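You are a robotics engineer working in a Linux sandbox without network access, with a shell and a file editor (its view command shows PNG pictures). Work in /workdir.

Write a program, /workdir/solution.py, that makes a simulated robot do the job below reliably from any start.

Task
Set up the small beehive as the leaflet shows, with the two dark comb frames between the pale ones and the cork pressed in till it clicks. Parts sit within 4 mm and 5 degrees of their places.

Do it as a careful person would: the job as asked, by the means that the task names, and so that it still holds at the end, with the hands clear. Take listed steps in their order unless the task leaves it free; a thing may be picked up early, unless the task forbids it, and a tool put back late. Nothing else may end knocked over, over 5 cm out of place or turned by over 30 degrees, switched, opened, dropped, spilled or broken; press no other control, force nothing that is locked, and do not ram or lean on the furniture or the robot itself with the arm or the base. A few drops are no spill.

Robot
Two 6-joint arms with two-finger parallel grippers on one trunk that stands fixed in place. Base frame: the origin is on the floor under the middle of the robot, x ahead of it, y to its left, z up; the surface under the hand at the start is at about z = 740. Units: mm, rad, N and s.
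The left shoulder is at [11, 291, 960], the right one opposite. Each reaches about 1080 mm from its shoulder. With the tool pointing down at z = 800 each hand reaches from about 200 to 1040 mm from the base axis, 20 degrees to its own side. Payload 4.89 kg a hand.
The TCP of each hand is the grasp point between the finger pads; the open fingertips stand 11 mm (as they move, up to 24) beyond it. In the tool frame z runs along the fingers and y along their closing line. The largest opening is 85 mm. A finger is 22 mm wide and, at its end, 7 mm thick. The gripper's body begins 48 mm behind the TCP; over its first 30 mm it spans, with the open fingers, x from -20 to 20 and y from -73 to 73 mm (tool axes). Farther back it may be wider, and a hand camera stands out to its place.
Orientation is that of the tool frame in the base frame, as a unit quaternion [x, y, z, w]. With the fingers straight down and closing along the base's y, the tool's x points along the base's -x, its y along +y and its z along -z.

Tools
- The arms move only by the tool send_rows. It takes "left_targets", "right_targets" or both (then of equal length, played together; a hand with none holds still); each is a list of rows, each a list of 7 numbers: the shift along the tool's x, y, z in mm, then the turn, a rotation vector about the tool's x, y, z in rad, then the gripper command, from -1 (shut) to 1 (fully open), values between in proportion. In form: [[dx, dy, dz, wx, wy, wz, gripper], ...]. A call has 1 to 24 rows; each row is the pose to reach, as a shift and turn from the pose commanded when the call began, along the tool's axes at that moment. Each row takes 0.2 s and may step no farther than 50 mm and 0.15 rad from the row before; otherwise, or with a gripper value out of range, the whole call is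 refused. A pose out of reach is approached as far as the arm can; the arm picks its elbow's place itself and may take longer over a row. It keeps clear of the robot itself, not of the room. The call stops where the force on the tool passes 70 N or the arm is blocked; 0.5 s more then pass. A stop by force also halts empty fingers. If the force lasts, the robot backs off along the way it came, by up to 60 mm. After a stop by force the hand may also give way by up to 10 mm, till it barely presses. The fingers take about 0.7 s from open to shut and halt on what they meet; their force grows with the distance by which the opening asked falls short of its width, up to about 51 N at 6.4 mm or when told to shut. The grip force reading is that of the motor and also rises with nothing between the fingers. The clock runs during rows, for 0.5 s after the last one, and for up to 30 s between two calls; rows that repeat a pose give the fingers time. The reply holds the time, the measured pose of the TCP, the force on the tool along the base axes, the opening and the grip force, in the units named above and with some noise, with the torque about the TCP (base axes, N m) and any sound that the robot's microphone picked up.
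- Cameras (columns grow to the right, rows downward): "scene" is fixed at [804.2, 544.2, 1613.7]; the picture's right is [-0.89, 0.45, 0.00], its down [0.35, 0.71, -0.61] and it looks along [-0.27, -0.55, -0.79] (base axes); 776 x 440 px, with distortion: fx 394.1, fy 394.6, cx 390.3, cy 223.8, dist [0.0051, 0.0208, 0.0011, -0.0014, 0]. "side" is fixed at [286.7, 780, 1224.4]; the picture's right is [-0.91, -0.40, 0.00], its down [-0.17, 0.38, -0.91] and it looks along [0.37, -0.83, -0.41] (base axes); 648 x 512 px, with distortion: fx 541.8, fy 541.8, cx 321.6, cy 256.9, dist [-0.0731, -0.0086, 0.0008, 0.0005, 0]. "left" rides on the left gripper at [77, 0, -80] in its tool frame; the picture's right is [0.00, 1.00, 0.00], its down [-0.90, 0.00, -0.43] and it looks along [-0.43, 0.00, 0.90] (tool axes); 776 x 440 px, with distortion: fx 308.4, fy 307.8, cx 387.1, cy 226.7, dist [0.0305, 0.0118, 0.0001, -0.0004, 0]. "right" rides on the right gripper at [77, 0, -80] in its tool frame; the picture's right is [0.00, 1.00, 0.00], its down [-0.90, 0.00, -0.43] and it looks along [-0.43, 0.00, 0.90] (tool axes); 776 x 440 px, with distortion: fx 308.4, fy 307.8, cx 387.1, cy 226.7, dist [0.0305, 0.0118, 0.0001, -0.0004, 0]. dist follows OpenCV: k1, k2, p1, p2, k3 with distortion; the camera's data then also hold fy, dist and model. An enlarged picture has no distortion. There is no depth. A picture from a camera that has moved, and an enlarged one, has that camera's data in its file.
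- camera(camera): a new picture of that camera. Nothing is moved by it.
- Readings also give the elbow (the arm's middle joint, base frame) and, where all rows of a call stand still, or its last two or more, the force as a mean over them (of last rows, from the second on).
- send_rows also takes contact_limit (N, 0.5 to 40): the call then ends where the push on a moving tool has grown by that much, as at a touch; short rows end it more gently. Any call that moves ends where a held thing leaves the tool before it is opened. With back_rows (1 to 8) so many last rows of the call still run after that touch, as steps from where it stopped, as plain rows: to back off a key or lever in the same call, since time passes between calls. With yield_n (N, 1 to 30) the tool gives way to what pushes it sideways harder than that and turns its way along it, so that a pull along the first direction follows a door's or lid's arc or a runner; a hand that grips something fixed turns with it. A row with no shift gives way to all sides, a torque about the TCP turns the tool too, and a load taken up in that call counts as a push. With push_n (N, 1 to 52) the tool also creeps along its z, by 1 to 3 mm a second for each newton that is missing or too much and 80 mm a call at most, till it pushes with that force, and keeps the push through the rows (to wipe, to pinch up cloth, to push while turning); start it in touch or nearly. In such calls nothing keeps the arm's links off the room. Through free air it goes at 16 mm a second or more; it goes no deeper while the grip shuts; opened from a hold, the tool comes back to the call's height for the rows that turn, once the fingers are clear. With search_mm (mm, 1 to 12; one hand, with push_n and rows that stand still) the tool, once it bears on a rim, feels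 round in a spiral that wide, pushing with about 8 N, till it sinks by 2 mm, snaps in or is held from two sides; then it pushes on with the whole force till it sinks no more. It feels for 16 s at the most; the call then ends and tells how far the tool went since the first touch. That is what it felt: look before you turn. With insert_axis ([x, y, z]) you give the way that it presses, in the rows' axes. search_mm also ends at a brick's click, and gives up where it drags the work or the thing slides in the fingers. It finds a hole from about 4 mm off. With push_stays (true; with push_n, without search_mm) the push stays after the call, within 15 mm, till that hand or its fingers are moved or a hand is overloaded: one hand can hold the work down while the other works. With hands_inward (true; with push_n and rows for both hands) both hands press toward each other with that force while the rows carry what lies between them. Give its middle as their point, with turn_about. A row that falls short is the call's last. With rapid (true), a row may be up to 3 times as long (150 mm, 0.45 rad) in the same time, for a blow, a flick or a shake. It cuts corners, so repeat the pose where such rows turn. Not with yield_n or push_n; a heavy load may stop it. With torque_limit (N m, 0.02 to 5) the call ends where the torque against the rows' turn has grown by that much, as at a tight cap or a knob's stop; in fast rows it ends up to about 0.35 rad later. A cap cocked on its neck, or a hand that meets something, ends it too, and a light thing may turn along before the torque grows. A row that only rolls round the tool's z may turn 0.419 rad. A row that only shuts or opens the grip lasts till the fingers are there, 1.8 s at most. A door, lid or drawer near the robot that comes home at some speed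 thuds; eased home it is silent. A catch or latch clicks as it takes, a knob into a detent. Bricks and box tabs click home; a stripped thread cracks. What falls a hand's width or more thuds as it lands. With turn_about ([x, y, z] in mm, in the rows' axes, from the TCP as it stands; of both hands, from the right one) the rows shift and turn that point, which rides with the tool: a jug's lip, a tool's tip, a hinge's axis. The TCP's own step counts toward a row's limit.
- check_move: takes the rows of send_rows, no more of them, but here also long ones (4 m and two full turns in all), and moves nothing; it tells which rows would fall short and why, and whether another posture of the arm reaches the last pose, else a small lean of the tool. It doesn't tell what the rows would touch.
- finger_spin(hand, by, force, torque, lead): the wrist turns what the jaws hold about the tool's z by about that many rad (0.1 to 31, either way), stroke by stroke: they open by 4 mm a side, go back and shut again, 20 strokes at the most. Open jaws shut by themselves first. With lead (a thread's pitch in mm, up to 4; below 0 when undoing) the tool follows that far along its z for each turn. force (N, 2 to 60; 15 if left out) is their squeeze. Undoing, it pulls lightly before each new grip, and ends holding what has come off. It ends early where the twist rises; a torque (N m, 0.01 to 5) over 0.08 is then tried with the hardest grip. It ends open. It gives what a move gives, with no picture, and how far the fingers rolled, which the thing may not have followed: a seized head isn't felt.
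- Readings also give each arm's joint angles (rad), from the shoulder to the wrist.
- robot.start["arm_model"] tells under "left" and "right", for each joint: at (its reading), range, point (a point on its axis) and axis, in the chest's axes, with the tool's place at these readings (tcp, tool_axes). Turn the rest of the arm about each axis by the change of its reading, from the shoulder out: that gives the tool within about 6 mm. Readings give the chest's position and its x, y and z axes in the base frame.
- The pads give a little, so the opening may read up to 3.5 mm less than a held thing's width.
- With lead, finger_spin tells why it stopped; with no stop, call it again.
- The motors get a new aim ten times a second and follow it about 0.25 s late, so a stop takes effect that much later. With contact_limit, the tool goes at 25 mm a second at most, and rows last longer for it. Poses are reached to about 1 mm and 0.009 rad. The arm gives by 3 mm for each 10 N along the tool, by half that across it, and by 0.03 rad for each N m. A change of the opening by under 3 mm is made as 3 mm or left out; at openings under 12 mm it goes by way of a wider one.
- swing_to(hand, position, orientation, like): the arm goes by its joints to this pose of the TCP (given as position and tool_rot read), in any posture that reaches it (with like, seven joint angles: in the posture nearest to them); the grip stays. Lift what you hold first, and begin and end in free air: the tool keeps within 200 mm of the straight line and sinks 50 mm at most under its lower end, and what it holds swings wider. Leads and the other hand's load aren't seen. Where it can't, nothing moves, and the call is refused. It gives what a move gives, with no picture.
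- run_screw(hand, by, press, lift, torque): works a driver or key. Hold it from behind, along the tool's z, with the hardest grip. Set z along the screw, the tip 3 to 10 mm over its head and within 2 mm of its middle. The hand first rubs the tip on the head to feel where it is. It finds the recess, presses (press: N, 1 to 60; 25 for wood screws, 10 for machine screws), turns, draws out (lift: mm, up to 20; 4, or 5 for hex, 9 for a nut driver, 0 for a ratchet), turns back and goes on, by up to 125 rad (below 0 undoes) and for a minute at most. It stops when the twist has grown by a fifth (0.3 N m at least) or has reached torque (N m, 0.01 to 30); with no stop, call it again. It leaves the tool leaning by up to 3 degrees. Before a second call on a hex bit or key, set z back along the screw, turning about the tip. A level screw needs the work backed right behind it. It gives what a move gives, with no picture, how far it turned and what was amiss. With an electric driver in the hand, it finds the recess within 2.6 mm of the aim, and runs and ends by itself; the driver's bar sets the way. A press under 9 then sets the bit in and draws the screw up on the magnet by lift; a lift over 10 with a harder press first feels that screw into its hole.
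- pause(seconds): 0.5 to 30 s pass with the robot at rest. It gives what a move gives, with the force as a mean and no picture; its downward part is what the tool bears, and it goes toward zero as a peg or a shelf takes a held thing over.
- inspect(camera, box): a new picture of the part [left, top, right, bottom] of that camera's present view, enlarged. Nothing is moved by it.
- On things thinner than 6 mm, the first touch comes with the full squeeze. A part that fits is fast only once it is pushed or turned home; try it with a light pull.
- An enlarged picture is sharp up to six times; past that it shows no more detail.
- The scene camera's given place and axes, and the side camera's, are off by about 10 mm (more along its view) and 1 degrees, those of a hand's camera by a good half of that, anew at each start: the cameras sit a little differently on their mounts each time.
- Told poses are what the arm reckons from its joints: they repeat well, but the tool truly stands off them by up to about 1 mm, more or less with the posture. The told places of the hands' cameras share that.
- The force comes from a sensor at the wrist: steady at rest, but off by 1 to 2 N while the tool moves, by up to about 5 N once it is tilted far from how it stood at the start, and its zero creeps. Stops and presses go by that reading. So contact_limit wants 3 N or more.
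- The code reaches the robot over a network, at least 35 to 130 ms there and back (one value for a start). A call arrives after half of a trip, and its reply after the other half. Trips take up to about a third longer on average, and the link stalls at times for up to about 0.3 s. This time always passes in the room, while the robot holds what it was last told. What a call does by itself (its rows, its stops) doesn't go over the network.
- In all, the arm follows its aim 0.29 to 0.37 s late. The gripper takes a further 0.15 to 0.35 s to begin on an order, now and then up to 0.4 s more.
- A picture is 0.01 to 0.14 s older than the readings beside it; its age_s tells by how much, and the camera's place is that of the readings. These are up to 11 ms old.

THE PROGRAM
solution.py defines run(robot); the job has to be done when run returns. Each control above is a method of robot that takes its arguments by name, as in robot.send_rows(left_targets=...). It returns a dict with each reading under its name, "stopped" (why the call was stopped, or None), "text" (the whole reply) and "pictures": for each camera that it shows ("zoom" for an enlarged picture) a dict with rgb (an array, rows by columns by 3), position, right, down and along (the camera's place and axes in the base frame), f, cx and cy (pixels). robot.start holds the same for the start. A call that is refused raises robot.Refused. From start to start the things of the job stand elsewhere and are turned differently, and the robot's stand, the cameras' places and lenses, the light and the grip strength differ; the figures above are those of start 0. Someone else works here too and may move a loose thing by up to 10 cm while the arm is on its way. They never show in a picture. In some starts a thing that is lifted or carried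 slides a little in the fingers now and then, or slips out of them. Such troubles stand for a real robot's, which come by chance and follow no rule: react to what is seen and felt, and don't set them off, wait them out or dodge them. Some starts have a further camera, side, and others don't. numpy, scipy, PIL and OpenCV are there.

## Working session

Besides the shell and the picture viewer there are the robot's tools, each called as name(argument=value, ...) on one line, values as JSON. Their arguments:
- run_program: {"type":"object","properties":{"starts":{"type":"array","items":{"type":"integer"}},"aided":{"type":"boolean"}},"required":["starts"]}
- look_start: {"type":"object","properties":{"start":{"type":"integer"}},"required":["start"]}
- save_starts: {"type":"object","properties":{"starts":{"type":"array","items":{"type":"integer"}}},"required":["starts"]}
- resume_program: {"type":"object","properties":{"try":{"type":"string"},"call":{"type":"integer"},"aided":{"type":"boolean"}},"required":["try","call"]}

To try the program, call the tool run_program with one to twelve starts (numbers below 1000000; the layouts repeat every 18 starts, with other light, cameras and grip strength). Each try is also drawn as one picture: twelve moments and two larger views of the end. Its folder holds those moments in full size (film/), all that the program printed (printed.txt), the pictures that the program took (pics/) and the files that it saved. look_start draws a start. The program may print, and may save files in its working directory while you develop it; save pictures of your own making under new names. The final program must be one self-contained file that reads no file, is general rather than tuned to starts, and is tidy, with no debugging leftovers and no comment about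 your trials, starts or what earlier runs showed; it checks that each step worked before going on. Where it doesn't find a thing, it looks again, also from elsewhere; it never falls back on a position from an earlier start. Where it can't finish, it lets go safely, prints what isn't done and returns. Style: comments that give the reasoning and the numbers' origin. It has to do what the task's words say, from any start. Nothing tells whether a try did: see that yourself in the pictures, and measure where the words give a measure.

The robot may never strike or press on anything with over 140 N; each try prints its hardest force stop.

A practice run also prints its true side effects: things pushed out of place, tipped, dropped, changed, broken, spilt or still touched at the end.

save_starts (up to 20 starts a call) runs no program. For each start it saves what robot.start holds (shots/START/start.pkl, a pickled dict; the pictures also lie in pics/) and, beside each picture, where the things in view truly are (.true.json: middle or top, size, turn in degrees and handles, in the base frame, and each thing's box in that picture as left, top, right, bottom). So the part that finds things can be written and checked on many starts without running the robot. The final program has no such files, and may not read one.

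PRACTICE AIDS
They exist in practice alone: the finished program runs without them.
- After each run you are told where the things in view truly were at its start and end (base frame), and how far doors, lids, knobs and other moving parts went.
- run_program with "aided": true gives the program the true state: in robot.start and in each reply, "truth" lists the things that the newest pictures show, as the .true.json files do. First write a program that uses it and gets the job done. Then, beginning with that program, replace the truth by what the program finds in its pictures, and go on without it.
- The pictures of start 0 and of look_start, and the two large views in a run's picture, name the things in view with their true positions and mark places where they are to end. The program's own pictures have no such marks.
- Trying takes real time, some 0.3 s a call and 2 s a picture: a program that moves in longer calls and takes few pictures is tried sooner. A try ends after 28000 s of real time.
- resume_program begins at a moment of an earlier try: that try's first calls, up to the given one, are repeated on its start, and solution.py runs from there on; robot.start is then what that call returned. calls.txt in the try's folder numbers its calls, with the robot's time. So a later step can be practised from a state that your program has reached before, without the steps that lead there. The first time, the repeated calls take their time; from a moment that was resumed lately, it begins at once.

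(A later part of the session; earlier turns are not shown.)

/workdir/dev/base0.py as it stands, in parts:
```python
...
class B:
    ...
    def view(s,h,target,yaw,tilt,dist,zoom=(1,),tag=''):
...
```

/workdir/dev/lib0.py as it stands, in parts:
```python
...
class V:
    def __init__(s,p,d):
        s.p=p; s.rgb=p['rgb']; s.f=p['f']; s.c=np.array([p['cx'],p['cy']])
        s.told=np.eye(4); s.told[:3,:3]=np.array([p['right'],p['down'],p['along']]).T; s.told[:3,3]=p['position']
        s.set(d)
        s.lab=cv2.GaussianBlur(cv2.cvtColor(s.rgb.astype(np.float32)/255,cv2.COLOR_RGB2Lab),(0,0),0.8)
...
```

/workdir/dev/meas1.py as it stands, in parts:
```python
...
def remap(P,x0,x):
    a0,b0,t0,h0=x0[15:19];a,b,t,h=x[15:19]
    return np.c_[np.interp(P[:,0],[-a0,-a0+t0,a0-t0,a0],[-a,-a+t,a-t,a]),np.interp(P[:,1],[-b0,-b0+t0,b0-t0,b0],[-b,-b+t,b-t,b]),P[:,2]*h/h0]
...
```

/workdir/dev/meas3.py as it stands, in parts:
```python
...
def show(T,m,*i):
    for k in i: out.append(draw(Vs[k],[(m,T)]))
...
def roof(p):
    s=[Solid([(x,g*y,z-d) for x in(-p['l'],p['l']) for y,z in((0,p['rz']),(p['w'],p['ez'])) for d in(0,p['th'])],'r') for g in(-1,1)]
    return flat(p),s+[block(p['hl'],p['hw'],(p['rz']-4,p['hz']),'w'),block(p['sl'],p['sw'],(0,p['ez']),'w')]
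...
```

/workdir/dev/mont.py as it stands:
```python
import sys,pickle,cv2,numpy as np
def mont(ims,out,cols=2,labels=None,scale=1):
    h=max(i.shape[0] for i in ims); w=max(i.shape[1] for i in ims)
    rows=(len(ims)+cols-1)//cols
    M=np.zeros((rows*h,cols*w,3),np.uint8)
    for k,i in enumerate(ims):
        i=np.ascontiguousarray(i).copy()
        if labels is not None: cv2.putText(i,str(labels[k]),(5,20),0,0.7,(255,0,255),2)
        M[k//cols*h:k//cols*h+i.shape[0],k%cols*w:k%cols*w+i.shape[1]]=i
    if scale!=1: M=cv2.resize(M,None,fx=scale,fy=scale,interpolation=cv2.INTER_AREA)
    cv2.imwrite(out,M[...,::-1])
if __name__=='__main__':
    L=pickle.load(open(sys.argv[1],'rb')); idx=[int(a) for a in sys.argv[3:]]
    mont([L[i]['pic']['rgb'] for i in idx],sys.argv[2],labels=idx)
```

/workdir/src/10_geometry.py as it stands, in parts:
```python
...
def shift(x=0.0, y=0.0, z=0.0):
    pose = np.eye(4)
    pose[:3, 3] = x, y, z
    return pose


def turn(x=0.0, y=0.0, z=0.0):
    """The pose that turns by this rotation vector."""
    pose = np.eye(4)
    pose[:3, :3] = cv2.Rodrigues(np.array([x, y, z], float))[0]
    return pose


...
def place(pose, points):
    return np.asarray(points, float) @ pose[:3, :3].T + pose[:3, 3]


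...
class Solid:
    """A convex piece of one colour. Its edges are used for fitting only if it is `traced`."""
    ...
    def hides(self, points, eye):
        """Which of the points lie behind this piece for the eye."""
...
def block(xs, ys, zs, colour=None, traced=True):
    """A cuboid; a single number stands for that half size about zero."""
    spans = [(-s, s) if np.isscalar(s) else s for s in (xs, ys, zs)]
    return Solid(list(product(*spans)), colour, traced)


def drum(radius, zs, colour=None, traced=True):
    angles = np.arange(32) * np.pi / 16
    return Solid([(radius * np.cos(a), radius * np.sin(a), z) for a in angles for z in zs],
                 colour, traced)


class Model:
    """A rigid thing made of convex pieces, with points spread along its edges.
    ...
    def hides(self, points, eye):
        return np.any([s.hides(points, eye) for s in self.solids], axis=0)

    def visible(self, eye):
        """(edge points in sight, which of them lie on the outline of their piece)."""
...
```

```bash
cd /workdir; cat > src/00_head.py <<'E'
"""Set up the small beehive as its leaflet shows.

The order is the leaflet's: the pale frames into the outer notches, the dark ones between them,
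the feeder into its bay, the gate down its guides, the crown board, the cork, the roof.

The parts fit with about 1 mm of play, while the hand cameras are told only to about 6 mm. So
each hand first calibrates its camera on the hive box. From then on every place comes from
fitting a model of the part to the edges in a fresh picture: before each grasp, in the fingers,
before each placing, and once more after letting go.
"""

from functools import lru_cache
from itertools import product

import cv2
import numpy as np
from numpy.linalg import inv, norm
from scipy.spatial import ConvexHull
from scipy.spatial.transform import Rotation

E
cat > src/20_models.py <<'E'
# ---------------------------------------------------------------------------
# The things. Sizes were measured by triangulation in hand camera pictures. Each thing's
# origin is under its middle, z up. Pieces are listed from the bottom up, as they are drawn.
# ---------------------------------------------------------------------------

TABLE_Z = 740.0

# Hive box: x runs toward the feeder bay, the entrance is on the -y side.
RIM_Z, LEDGE_Z, NOTCH_Z, FLOOR_Z = 124.0, 116.0, 102.0, 12.0
NOTCH_X = (-79.0, -43.0, -7.0, 29.0)
BAY_X, GUIDES_X, WALL_Y, GUIDES_TOP_Z = 74.0, -43.0, -79.0, 70.0


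def box_model():
    pieces = [block((-83, -3), (-105, WALL_Y), (0, FLOOR_Z), 'white')]
    for xs in ((-71, -59), (-27, -15)):
        pieces.append(block(xs, (-87.5, -84), (FLOOR_Z, GUIDES_TOP_Z), 'white'))
    for xs in ((-71, -63.5), (-22.5, -15)):
        pieces.append(block(xs, (-84, WALL_Y), (FLOOR_Z, GUIDES_TOP_Z), 'white', False))
    for side in (-1, 1):
        pieces.append(block(111, sorted((73 * side, 79 * side)), (0, RIM_Z), 'blue'))
        pieces.append(block(sorted((105 * side, 111 * side)), 73, (0, RIM_Z), 'blue'))
        pieces.append(block(sorted((97 * side, 105 * side)), 73, (0, LEDGE_Z)))
        pieces.append(block(97, sorted((65 * side, 73 * side)), (0, NOTCH_Z)))
    opening = block(105, 73, (RIM_Z - 0.1, RIM_Z), 'unknown', False)
    return Model(pieces, 6, [opening])


def frame_model(colour):
    """A 22 x 144 x 12 top bar along y, with the comb's 80 mm hanging under it."""
    return Model([block(8, 62, (0, 80), 'unknown', False), block(11, 72, (80, 92), colour)], 3)


def feeder_model():
    """An open 44 x 127 x 100 trough with rounded corners and a 12 mm bar across its top."""
    pieces = [block(19.5, 61, (0, 3), 'green', False), block(19.5, 6, (80, 100), 'green')]
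    for side in (-1, 1):
        long_wall = block(sorted((19.5 * side, 22 * side)), 59, (0, 100), 'green')
        end_wall = block(17.5, sorted((61 * side, 63.5 * side)), (0, 100), 'green')
        for wall in (long_wall, end_wall):
            wall.edges = [edge for edge in wall.edges if edge[0][2] == edge[1][2]]
        pieces += [long_wall, end_wall]
    wells = [block(19, sorted((6 * side, 61 * side)), (99.9, 100), 'unknown', False)
             for side in (-1, 1)]
    return Model(pieces, 3, wells)


def gate_model():
    """A 40 x 4 x 88 plate, its back at y = 0, with a knob at the top and two air slits."""
    plate = Solid([(side * x, y, z) for side in (-1, 1) for y in (-4, 0)
                   for x, z in ((17.5, 0), (20, 2.5), (20, 88))], 'yellow')
    slits = [block(12, (-4, 0), (z - 2, z + 2), 'black', False) for z in (10, 17)]
    return Model([block(10, (-22, -4), (68, 88), 'yellow'), plate], 2, slits)


def roof_model():
    slopes = [Solid([(x, side * y, z - depth) for x in (-125, 125) for depth in (0, 3)
                     for y, z in ((0, 71), (97, 25.5))], 'red') for side in (-1, 1)]
    skirt = Solid([(x, y, z) for x in (-119, 119)
                   for y, z in ((-87, 0), (87, 0), (-87, 26), (87, 26), (0, 67))], 'white')
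    return Model([skirt, *slopes, block(80, 9, (67, 92), 'white')], 5)


BOX = box_model()
PALE_FRAME, DARK_FRAME = frame_model('wood'), frame_model('brown')
FEEDER, GATE, ROOF = feeder_model(), gate_model(), roof_model()
BOARD = Model([block(104, 72, (0, 8), 'wood'), drum(22, (8, 24), 'white')], 4,
              [drum(13.4, (23.9, 24), 'unknown', False)])
CORK = Model([drum(13, (0, 14), 'wood'), drum(17, (14, 25), 'wood')], 2)
STAND = Model([block(25, 40, (0, 35), 'wood')], 4, [block(2.5, 21, (34.9, 35), 'black', False)])
# The rack's x runs across the frames; they hang 12 mm above the table.
RACK = Model([block(118, 84, (0, 6)), block(96, (-80, -64), (0, 102)),
              block(96, (64, 80), (0, 102))], 10)
RACK_HANG_Z = 12.0
# The leaflet leans back from its lower edge, which is its x axis.
LEAFLET = Model([Solid([(x, y + dy, z) for x in (-210, 210) for dy in (0, 2)
                        for y, z in ((0, 0), (190, 265))], 'white')], 10)


def fingertips(opening):
    """How far the fingertips stand beyond the TCP: 11 mm when open and 24 when shut, as
    the fingers swing on 57.5 mm links that stand 37 mm out when open."""
    return 11 + np.sqrt(57.5 ** 2 - (37 - (85 - opening) / 2) ** 2) - 44


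@lru_cache(maxsize=None)
def hand_model(opening):
    """The gripper in its tool frame, at an opening in whole mm, without the camera."""
    half, tip = opening / 2, fingertips(opening)
    pieces = [block(30, 43, (-100, -62)), drum(42, (-200, -100))]
    for side in (-1, 1):
        finger = [(half, tip), (half + 7.5, tip), (half, tip - 38), (half + 9, tip - 38)]
        knuckle = [(half + 2, tip - 24), (half + 9, tip - 24), (half + 30, tip - 47),
                   (half + 31, tip - 55), (half + 5, tip - 50)]
        links = [(half + 6, tip - 48), (half + 31, tip - 55), (62 + opening / 12, -88), (8, -80)]
        for outline, width in ((finger, 11), (knuckle, 14), (links, 20)):
            pieces.append(Solid([(x, side * y, z) for x in (-width, width) for y, z in outline]))
    return Model(pieces, 10)


CAMERA_AT = np.array([77.0, 0.0, -80.0])
CAMERA_LOOKS = np.array([-0.43, 0.0, 0.903])
CAMERA_BODY = block((40, 108), 28, (-122, -68))


@lru_cache(maxsize=None)
def hand_points(opening):
    """Points all over the gripper and its camera, for reckoning clearances."""
    return surface_points(hand_model(opening).solids + [CAMERA_BODY])


def surface_points(solids, spacing=12):
    points = np.vstack([np.linspace(a, b, int(norm(b - a) / spacing) + 2)
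                        for solid in solids for a, b, _, _ in solid.edges])
    return points[np.unique((points / 4).round(), axis=0, return_index=True)[1]]


E
cat > src/30_vision.py <<'E'
# ---------------------------------------------------------------------------
# Vision: colours give the rough place of a thing, its edges the exact one.
# ---------------------------------------------------------------------------

# Ranges of log(R/G), log(B/G) and log(brightness), each less that of the green table top,
# which takes out a camera's colour cast and gain.
COLOURS = {
    'blue': ((-0.45, 0.07), (0.22, 0.70), (-1.0, 2.0)),
    'red': ((0.80, 3.00), (-0.20, 0.70), (-1.0, 2.0)),
    'green': ((-2.00, -0.24), (-1.20, -0.05), (-1.3, 2.0)),
    'yellow': ((0.08, 0.75), (-3.00, -0.52), (-0.4, 2.0)),
    'wood': ((0.18, 0.52), (-0.45, 0.10), (0.0, 2.0)),
    'brown': ((0.50, 0.88), (-0.42, 0.06), (-0.7, 0.65)),
    'white': ((0.03, 0.28), (0.11, 0.34), (0.25, 2.0)),
    'black': ((-3.00, 3.00), (-3.00, 3.00), (-5.0, -0.3)),
}


def log_colours(rgb):
    logs = np.log(cv2.GaussianBlur(rgb.astype(np.float32), (0, 0), 0.9) + 4)
    return np.dstack([logs[..., 0] - logs[..., 1], logs[..., 2] - logs[..., 1], logs.max(2)])


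def table_colour(rgb):
    """The table's colour in a wide view: the median of all that is dull green."""
    logs = log_colours(rgb)
    green = cv2.inRange(logs, (-0.5, -0.55, np.log(40)), (-0.03, -0.05, 6)) > 0
    return np.median(logs[green], axis=0) if green.any() else np.array([-0.15, -0.24, 4.6])


class View:
    """An undistorted picture. `mount` corrects the told place of its camera; `near` lists
    what rides with that camera and blocks its sight, as (model, pose)."""

    def __init__(self, picture, mount, table, near=()):
        self.told = shift(*picture['position'])
        axes = np.array([picture['right'], picture['down'], picture['along']]).T
        self.told[:3, :3] = Rotation.from_matrix(axes).as_matrix()
        self.pose = self.told @ mount
        self.f, self.centre = picture['f'], np.array([picture['cx'], picture['cy']])
        self.near = list(near)
        rgb = picture['rgb']
        self.size = np.array(rgb.shape[1::-1])
        smooth = cv2.GaussianBlur(rgb.astype(np.float32) / 255, (0, 0), 0.8)
        self.lab = cv2.cvtColor(smooth, cv2.COLOR_RGB2Lab)
        self.logs = log_colours(rgb) - table.astype(np.float32)
        self.masks = {}

    @property
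    def eye(self):
        return self.pose[:3, 3]

    def mask(self, colour):
        if colour not in self.masks:
            low, high = zip(*COLOURS[colour])
            self.masks[colour] = (cv2.inRange(self.logs, low, high) > 0).astype(np.float32)
        return self.masks[colour]

    def project(self, points, pose=None):
        pose = self.pose if pose is None else pose
        local = (points - pose[:3, 3]) @ pose[:3, :3]
        return local[..., :2] / np.maximum(local[..., 2:], 5) * self.f + self.centre

    def onto_level(self, pixels, z):
        """The points at height z that these pixels show."""
        rays = np.c_[(pixels - self.centre) / self.f, np.ones(len(pixels))] @ self.pose[:3, :3].T
        return self.eye + rays * ((z - self.eye[2]) / np.minimum(rays[:, 2], -0.05))[:, None]

    def open_sight(self):
        """1 where neither the fingers nor what they hold is in the way."""
        free = np.ones(self.size[::-1], np.uint8)
        for model, pose in self.near:
            for solid in model.solids:
                corners = place(pose, solid.corners)
                if ((corners - self.eye) @ self.pose[:3, 2]).min() > 5:
                    paint(free, self.project(corners), 0)
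        return cv2.erode(free, np.ones((7, 7), np.uint8)).astype(np.float32)


def paint(image, pixels, value):
    outline = cv2.convexHull((pixels.clip(-2e4, 2e4) * 16).astype(np.int32))
    cv2.fillConvexPoly(image, outline, value, shift=4)


def sample(image, pixels):
    pixels = pixels.astype(np.float32)
    return cv2.remap(image, pixels[..., 0], pixels[..., 1], cv2.INTER_LINEAR,
                     borderMode=cv2.BORDER_REPLICATE)


class Edges:
    """The picture's edges that lie within `reach` pixels of a model's, as drawn at `pose`.

    A rough search takes only outlines that have the right colour inside and another outside.
    """

    def __init__(self, view, model, pose, reach, others=(), rough=False):
        self.view = view
        index, outline = model.visible(place(inv(pose), view.eye))
        points = place(pose, model.points[index])
        pixels = view.project(points)
        keep = ((pixels > 5) & (pixels < view.size - 6)).all(1) & (outline | (not rough))
        for other, at in [*view.near, *others]:
            if other is not model or at is not pose:
                back = inv(at)
                keep[keep] = ~other.hides(place(back, points[keep]), place(back, view.eye))
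        index, outline, points, pixels = index[keep], outline[keep], points[keep], pixels[keep]
        self.expected = int(outline.sum())
        if not len(index):
            self.points, self.outline = points, outline
            self.pixels = self.normals = pixels
            return

        along = view.project(points + model.tangents[index] @ pose[:3, :3].T * 0.1) - pixels
        along /= norm(along, axis=1, keepdims=True) + 1e-12
        across = along[:, ::-1] * [-1, 1]
        outward = (model.n1 + model.n2)[index] @ pose[:3, :3].T
        outward = view.project(points + outward * 0.1) - pixels
        across *= np.where((across * outward).sum(1) < 0, -1, 1)[:, None]

        steps = np.arange(-reach - 1, reach + 1.01, 0.5)
        lines = pixels[:, None] + steps[:, None] * across[:, None]
        profile = np.mean([sample(view.lab, lines + k * along[:, None]) for k in (-2, 0, 2)], 0)
        contrast = norm(profile[:, 2:] - profile[:, :-2], axis=2)
        steps, lines = steps[2:-2], lines[:, 2:-2]
        before, peak, after = contrast[:, :-2], contrast[:, 1:-1], contrast[:, 2:]
        inside, outside = np.zeros_like(peak), np.zeros_like(peak)
        for colour in set(model.colours[index]):
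            own = model.colours[index] == colour
            mask, step = view.mask(colour), across[own][:, None]
            inside[own] = np.maximum(sample(mask, lines[own] - 1.5 * step),
                                     sample(mask, lines[own] - 3.5 * step))
            outside[own] = sample(mask, lines[own] + 3.5 * step)
        # 1.5 Lab units per pixel is well above the cameras' grain after the smoothing.
        merit = np.sqrt(peak) * ((peak > before) & (peak >= after) & (peak > 1.5) & (inside > 0.4))
        merit *= np.exp(-(steps / reach) ** 2) * (1 - outside if rough else 1)
        rows, best = np.arange(len(index)), merit.argmax(1)
        a, b, c = before[rows, best], peak[rows, best], after[rows, best]
        offset = steps[best] + 0.25 * (a - c) / np.minimum(a - 2 * b + c, -1e-6)
        found = merit[rows, best] > 0.3
        self.points, self.outline = model.points[index][found], outline[found]
        self.normals = across[found]
        self.pixels = pixels[found] + offset[found, None] * self.normals

    def misfit(self, pose, camera=None):
        drawn = self.view.project(place(pose, self.points), camera)
        return ((drawn - self.pixels) * self.normals).sum(1)


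def solve(misfit, start, sigma, scale):
    """Robust Gauss-Newton for pixel misfits, with a prior of `sigma` about zero.

    Neighbouring edge points err alike, so all of them count as 40 at most, of 0.3 px each.
    """
    x = np.array(start, float)
    for _ in range(4):
        r = misfit(x)
        if not len(r):
            break
        slope = np.array([misfit(x + step) - r for step in np.diag(sigma) * 1e-4]).T * 1e4
        weight = min(1, 40 / len(r)) / 0.3 ** 2 / (1 + (r / scale) ** 2)
        normal = slope.T @ (slope * weight[:, None]) + np.eye(len(x))
        x -= sigma * np.linalg.solve(normal, slope.T @ (weight * r) + x / sigma)
    return x


def motion(x):
    return shift(*x[:3]) @ turn(*x[3:])


# How freely a fit may move a thing (mm and rad). One that stands on the table keeps its
# height but for the arm's own error of about 1 mm.
STANDING = np.array([50, 50, 0.7, 0.001, 0.001, 0.5])
FREE = np.array([30, 30, 30, 0.3, 0.3, 0.3])


class Fit:
    """A model fitted to pictures, starting from a guess that is good to `reach` pixels.

    `sigma` holds along the axes of `about`; by default the base's, at the thing's middle.
    `quality` is the share of the outline in sight that was found, `support` its number of points.
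    """

    def __init__(self, views, model, guess, sigma, about=None, others=(), reach=10):
        about = shift(*place(guess, model.middle)) if about is None else about
        local, x = inv(about) @ guess, np.zeros(6)
        stages = [(r, True) for r in (24, 16, 10, 6) if r <= reach] + [(4, False), (2.5, False)]
        for radius, rough in stages:
            self.pose = about @ motion(x) @ local
            found = [Edges(view, model, self.pose, radius, others, rough) for view in views]
            x = solve(lambda x: np.concatenate([e.misfit(about @ motion(x) @ local) for e in found]),
                      x, sigma, radius / 4)
        self.pose = about @ motion(x) @ local
        self.edges = found
        self.support = sum(int((abs(e.misfit(self.pose))[e.outline] < 1.2).sum()) for e in found)
        self.quality = self.support / max(1, sum(e.expected for e in found))


def colour_match(view, masks, model, pose, scale):
    """Slide the model, drawn in its colours at `pose`, over the reduced colour masks.

    Returns how much more of each colour lies inside its patch than in a band round it (1 at
    best), and the pose at that place.
    """
    pieces = [s for s in model.solids + model.decals if s.colour]
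    drawn = [view.project(place(pose, s.corners)) * scale for s in pieces]
    low = np.floor(np.vstack(drawn).min(0)).astype(int) - 4
    size = np.ceil(np.vstack(drawn).max(0)).astype(int) + 5 - low
    if size.max() > 250:
        return -1, pose
    labels = np.zeros(size[::-1], np.uint8)
    names = ['none', 'unknown', *masks]
    for piece, pixels in zip(pieces, drawn):
        paint(labels, pixels - low, names.index(piece.colour))
    slack = int(size.max() * 0.3) + 2
    corner = low - slack
    total, weights = 0, 0
    for colour, mask in masks.items():
        patch = (labels == names.index(colour)).astype(np.float32)
        band = cv2.dilate(patch, np.ones((7, 7), np.uint8)) - patch
        if patch.any() and band.any():
            window = cv2.warpAffine(mask, np.float32([[1, 0, -corner[0]], [0, 1, -corner[1]]]),
                                    tuple(int(n) for n in size + 2 * slack))
            weight = patch.sum() ** 0.25
            template = patch / patch.sum() - band / band.sum()
            total = total + weight * cv2.matchTemplate(window, template, cv2.TM_CCORR)
            weights += weight
    if not weights:
        return -1, pose
    _, score, _, at = cv2.minMaxLoc(total / weights)
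    middle = place(pose, model.middle)
    moved = view.onto_level(view.project(middle)[None] + (np.array(at) - slack) / scale, middle[2])
    return score, shift(*(moved[0] - middle)) @ pose


def colour_search(view, model, attitudes, within, count=4):
    """Rough poses of the model in a picture, best first, as (score, pose).

    `attitudes` are its possible poses about the origin, `within` tells which places are allowed.
    """
    free = view.open_sight()
    colours = sorted({s.colour for s in model.solids + model.decals} & set(COLOURS))
    main = max(set(model.colours), key=list(model.colours).count)
    pixels = np.argwhere((view.mask(main) * free)[::2, ::2])[:, ::-1] * 2.0
    level = np.mean([place(a, model.middle)[2] for a in attitudes])
    points = view.onto_level(pixels, level)
    points = points[within(points)]
    if not len(points):
        return []
    # One seed for each cell, of the thing's own size, that shows enough of its main colour.
    _, cell, number = np.unique((points[:, :2] / (model.radius * 0.9)).round(), axis=0,
                                return_inverse=True, return_counts=True)
    matches, reduced = [], {}
    for k in np.argsort(-number)[:150]:
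        seed = points[cell.ravel() == k].mean(0)
        radius = model.radius * view.f / max(50, (seed - view.eye) @ view.pose[:3, 2])
        if 4 * number[k] < 0.05 * radius ** 2:
            continue
        scale = min(1, 2 ** (np.round(2 * np.log2(28 / radius)) / 2))
        if scale not in reduced:
            reduced[scale] = {c: cv2.resize(view.mask(c) * free, None, fx=scale, fy=scale,
                                            interpolation=cv2.INTER_AREA) for c in colours}
        for attitude in attitudes:
            offset = seed - place(attitude, model.middle)
            pose = shift(*offset[:2]) @ attitude
            matches.append((*colour_match(view, reduced[scale], model, pose, scale), scale))
    matches.sort(key=lambda m: -m[0])
    # The perspective changes with the place, so the best are drawn again where they landed.
    matches = [colour_match(view, reduced[scale], model, pose, scale)
               for _, pose, scale in matches[:12 * count]]
    best = []
    for score, pose in sorted(matches, key=lambda m: -m[0]):
        repeats = any(gap(pose, p)[0] < 15 and gap(pose, p)[1] < 12 * DEG for _, p in best)
        if score > 0.2 and not repeats and within(place(pose, model.middle)[None])[0]:
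            best.append((score, pose))
    return best[:count]


def spins(rest=np.eye(4), through=360, step=12):
    """A resting pose, turned about the vertical in steps, on the table."""
    return [shift(z=TABLE_Z) @ turn(z=a * DEG) @ rest for a in range(0, through, step)]


def on_table(points):
    """The part of the table that the arms can work on."""
    return (points[:, 0] > 220) & (points[:, 0] < 1060) & (abs(points[:, 1]) < 720)


E
cat > dev/lib.py <<'E'
import sys,pickle,json,time,glob
sys.path.insert(0,'/workdir/dev')
for f in sorted(glob.glob('/workdir/src/*.py')): exec(compile(open(f).read(),f,'exec'))
from mont import mont
np.set_printoptions(precision=2,suppress=True,linewidth=200)
def overlay(v,rgb,items=(),fits=(),near=False):
    im=rgb.copy()
    for m,T in items:
        idx,_=m.visible(place(inv(T),v.eye))
        for u in v.project(place(T,m.points[idx])):
            if abs(u).max()<5000: cv2.circle(im,(int(round(u[0])),int(round(u[1]))),1,(255,0,255),-1)
    if near:
        for m,T in v.near:
            for s in m.solids:
                P=place(T,s.corners)
                if ((P-v.eye)@v.pose[:3,2]).min()>5: cv2.polylines(im,[cv2.convexHull(v.project(P).astype(np.int32))],True,(0,255,255),1)
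    for f in fits:
        for e in f.edges:
            if e.view is v:
                for u,r in zip(e.pixels,e.misfit(f.pose)): cv2.circle(im,(int(round(u[0])),int(round(u[1]))),1,(0,255,0) if abs(r)<1.2 else (255,0,0),-1)
    return im
PAL={'blue':(0,0,255),'red':(255,0,0),'green':(0,255,0),'yellow':(255,255,0),'wood':(230,170,110),'brown':(120,50,0),'white':(255,255,255)}
def labels(v):
    im=np.zeros(v.lab.shape,np.uint8)+60
    im[v.mask('black')>0]=0
    for c,p in PAL.items(): im[v.mask(c)>0]=p
    return im
def truth(s):
    T={}
    for c in ['scene','side','left','right']:
        for t in json.load(open(f'/workdir/shots/{s}/pics/000_{c}.true.json'))['things']: T[(t['name'],tuple(t['centre']))]=t
    return list(T.values())
def shot(s,h):
    st=pickle.load(open(f'/workdir/shots/{s}/start.pkl','rb'))
    p=dict(st['pictures'][h]); K=np.array([[p['f'],0,p['cx']],[0,p['fy'],p['cy']],[0,0,1]]); K2=K.copy(); K2[1,1]=p['f']
    p['rgb']=cv2.undistort(p['rgb'],K,np.array(p['dist']),None,K2)
    T=shift(*st[h+'_position']); T[:3,:3]=Rotation.from_quat(st[h+'_tool_rot']).as_matrix()
    return View(p,np.eye(4),table_colour(p['rgb']),[(hand_model(85),T)]),p['rgb']
E
cat > /tmp/m.py <<'E'
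exec(open('dev/lib.py').read())
L=pickle.load(open('runs/004_start8/log.pkl','rb')); x=pickle.load(open('dev/x8.pkl','rb'))
mo={'left':motion(np.r_[x[:3],x[3:6]/300]),'right':motion(np.r_[x[6:9],x[9:12]/300])}
tc={'left':table_colour(L[0]['pic']['rgb']),'right':table_colour(L[23]['pic']['rgb'])}
for l in L[::2]: print(l['hand'],table_colour(l['pic']['rgb']))
def mk(i):
    l=L[i]; T=shift(*l['pose'][0]); T[:3,:3]=l['pose'][1]
    return View(l['pic'],mo[l['hand']],tc[l['hand']],[(hand_model(85),T)])
out=[]
for i in (0,23,13):
    v=mk(i); out+=[overlay(v,L[i]['pic']['rgb'],near=True),labels(v)]
mont(out,'pics/a.png')
E
python3 /tmp/m.py
```

```text
left [-0.14 -0.26  4.61]
left [-0.13 -0.26  4.66]
left [-0.13 -0.25  4.49]
left [-0.12 -0.26  4.3 ]
left [-0.14 -0.26  4.54]
left [-0.16 -0.27  4.53]
left [-0.14 -0.23  4.76]
left [-0.14 -0.27  4.75]
left [-0.14 -0.26  4.6 ]
left [-0.14 -0.26  4.59]
left [-0.13 -0.3   4.51]
left [-0.14 -0.28  4.57]
right [-0.12 -0.26  4.49]
right [-0.14 -0.26  4.56]
right [-0.14 -0.28  4.48]
right [-0.13 -0.26  4.59]
right [-0.14 -0.29  4.56]
right [-0.11 -0.26  4.66]
```

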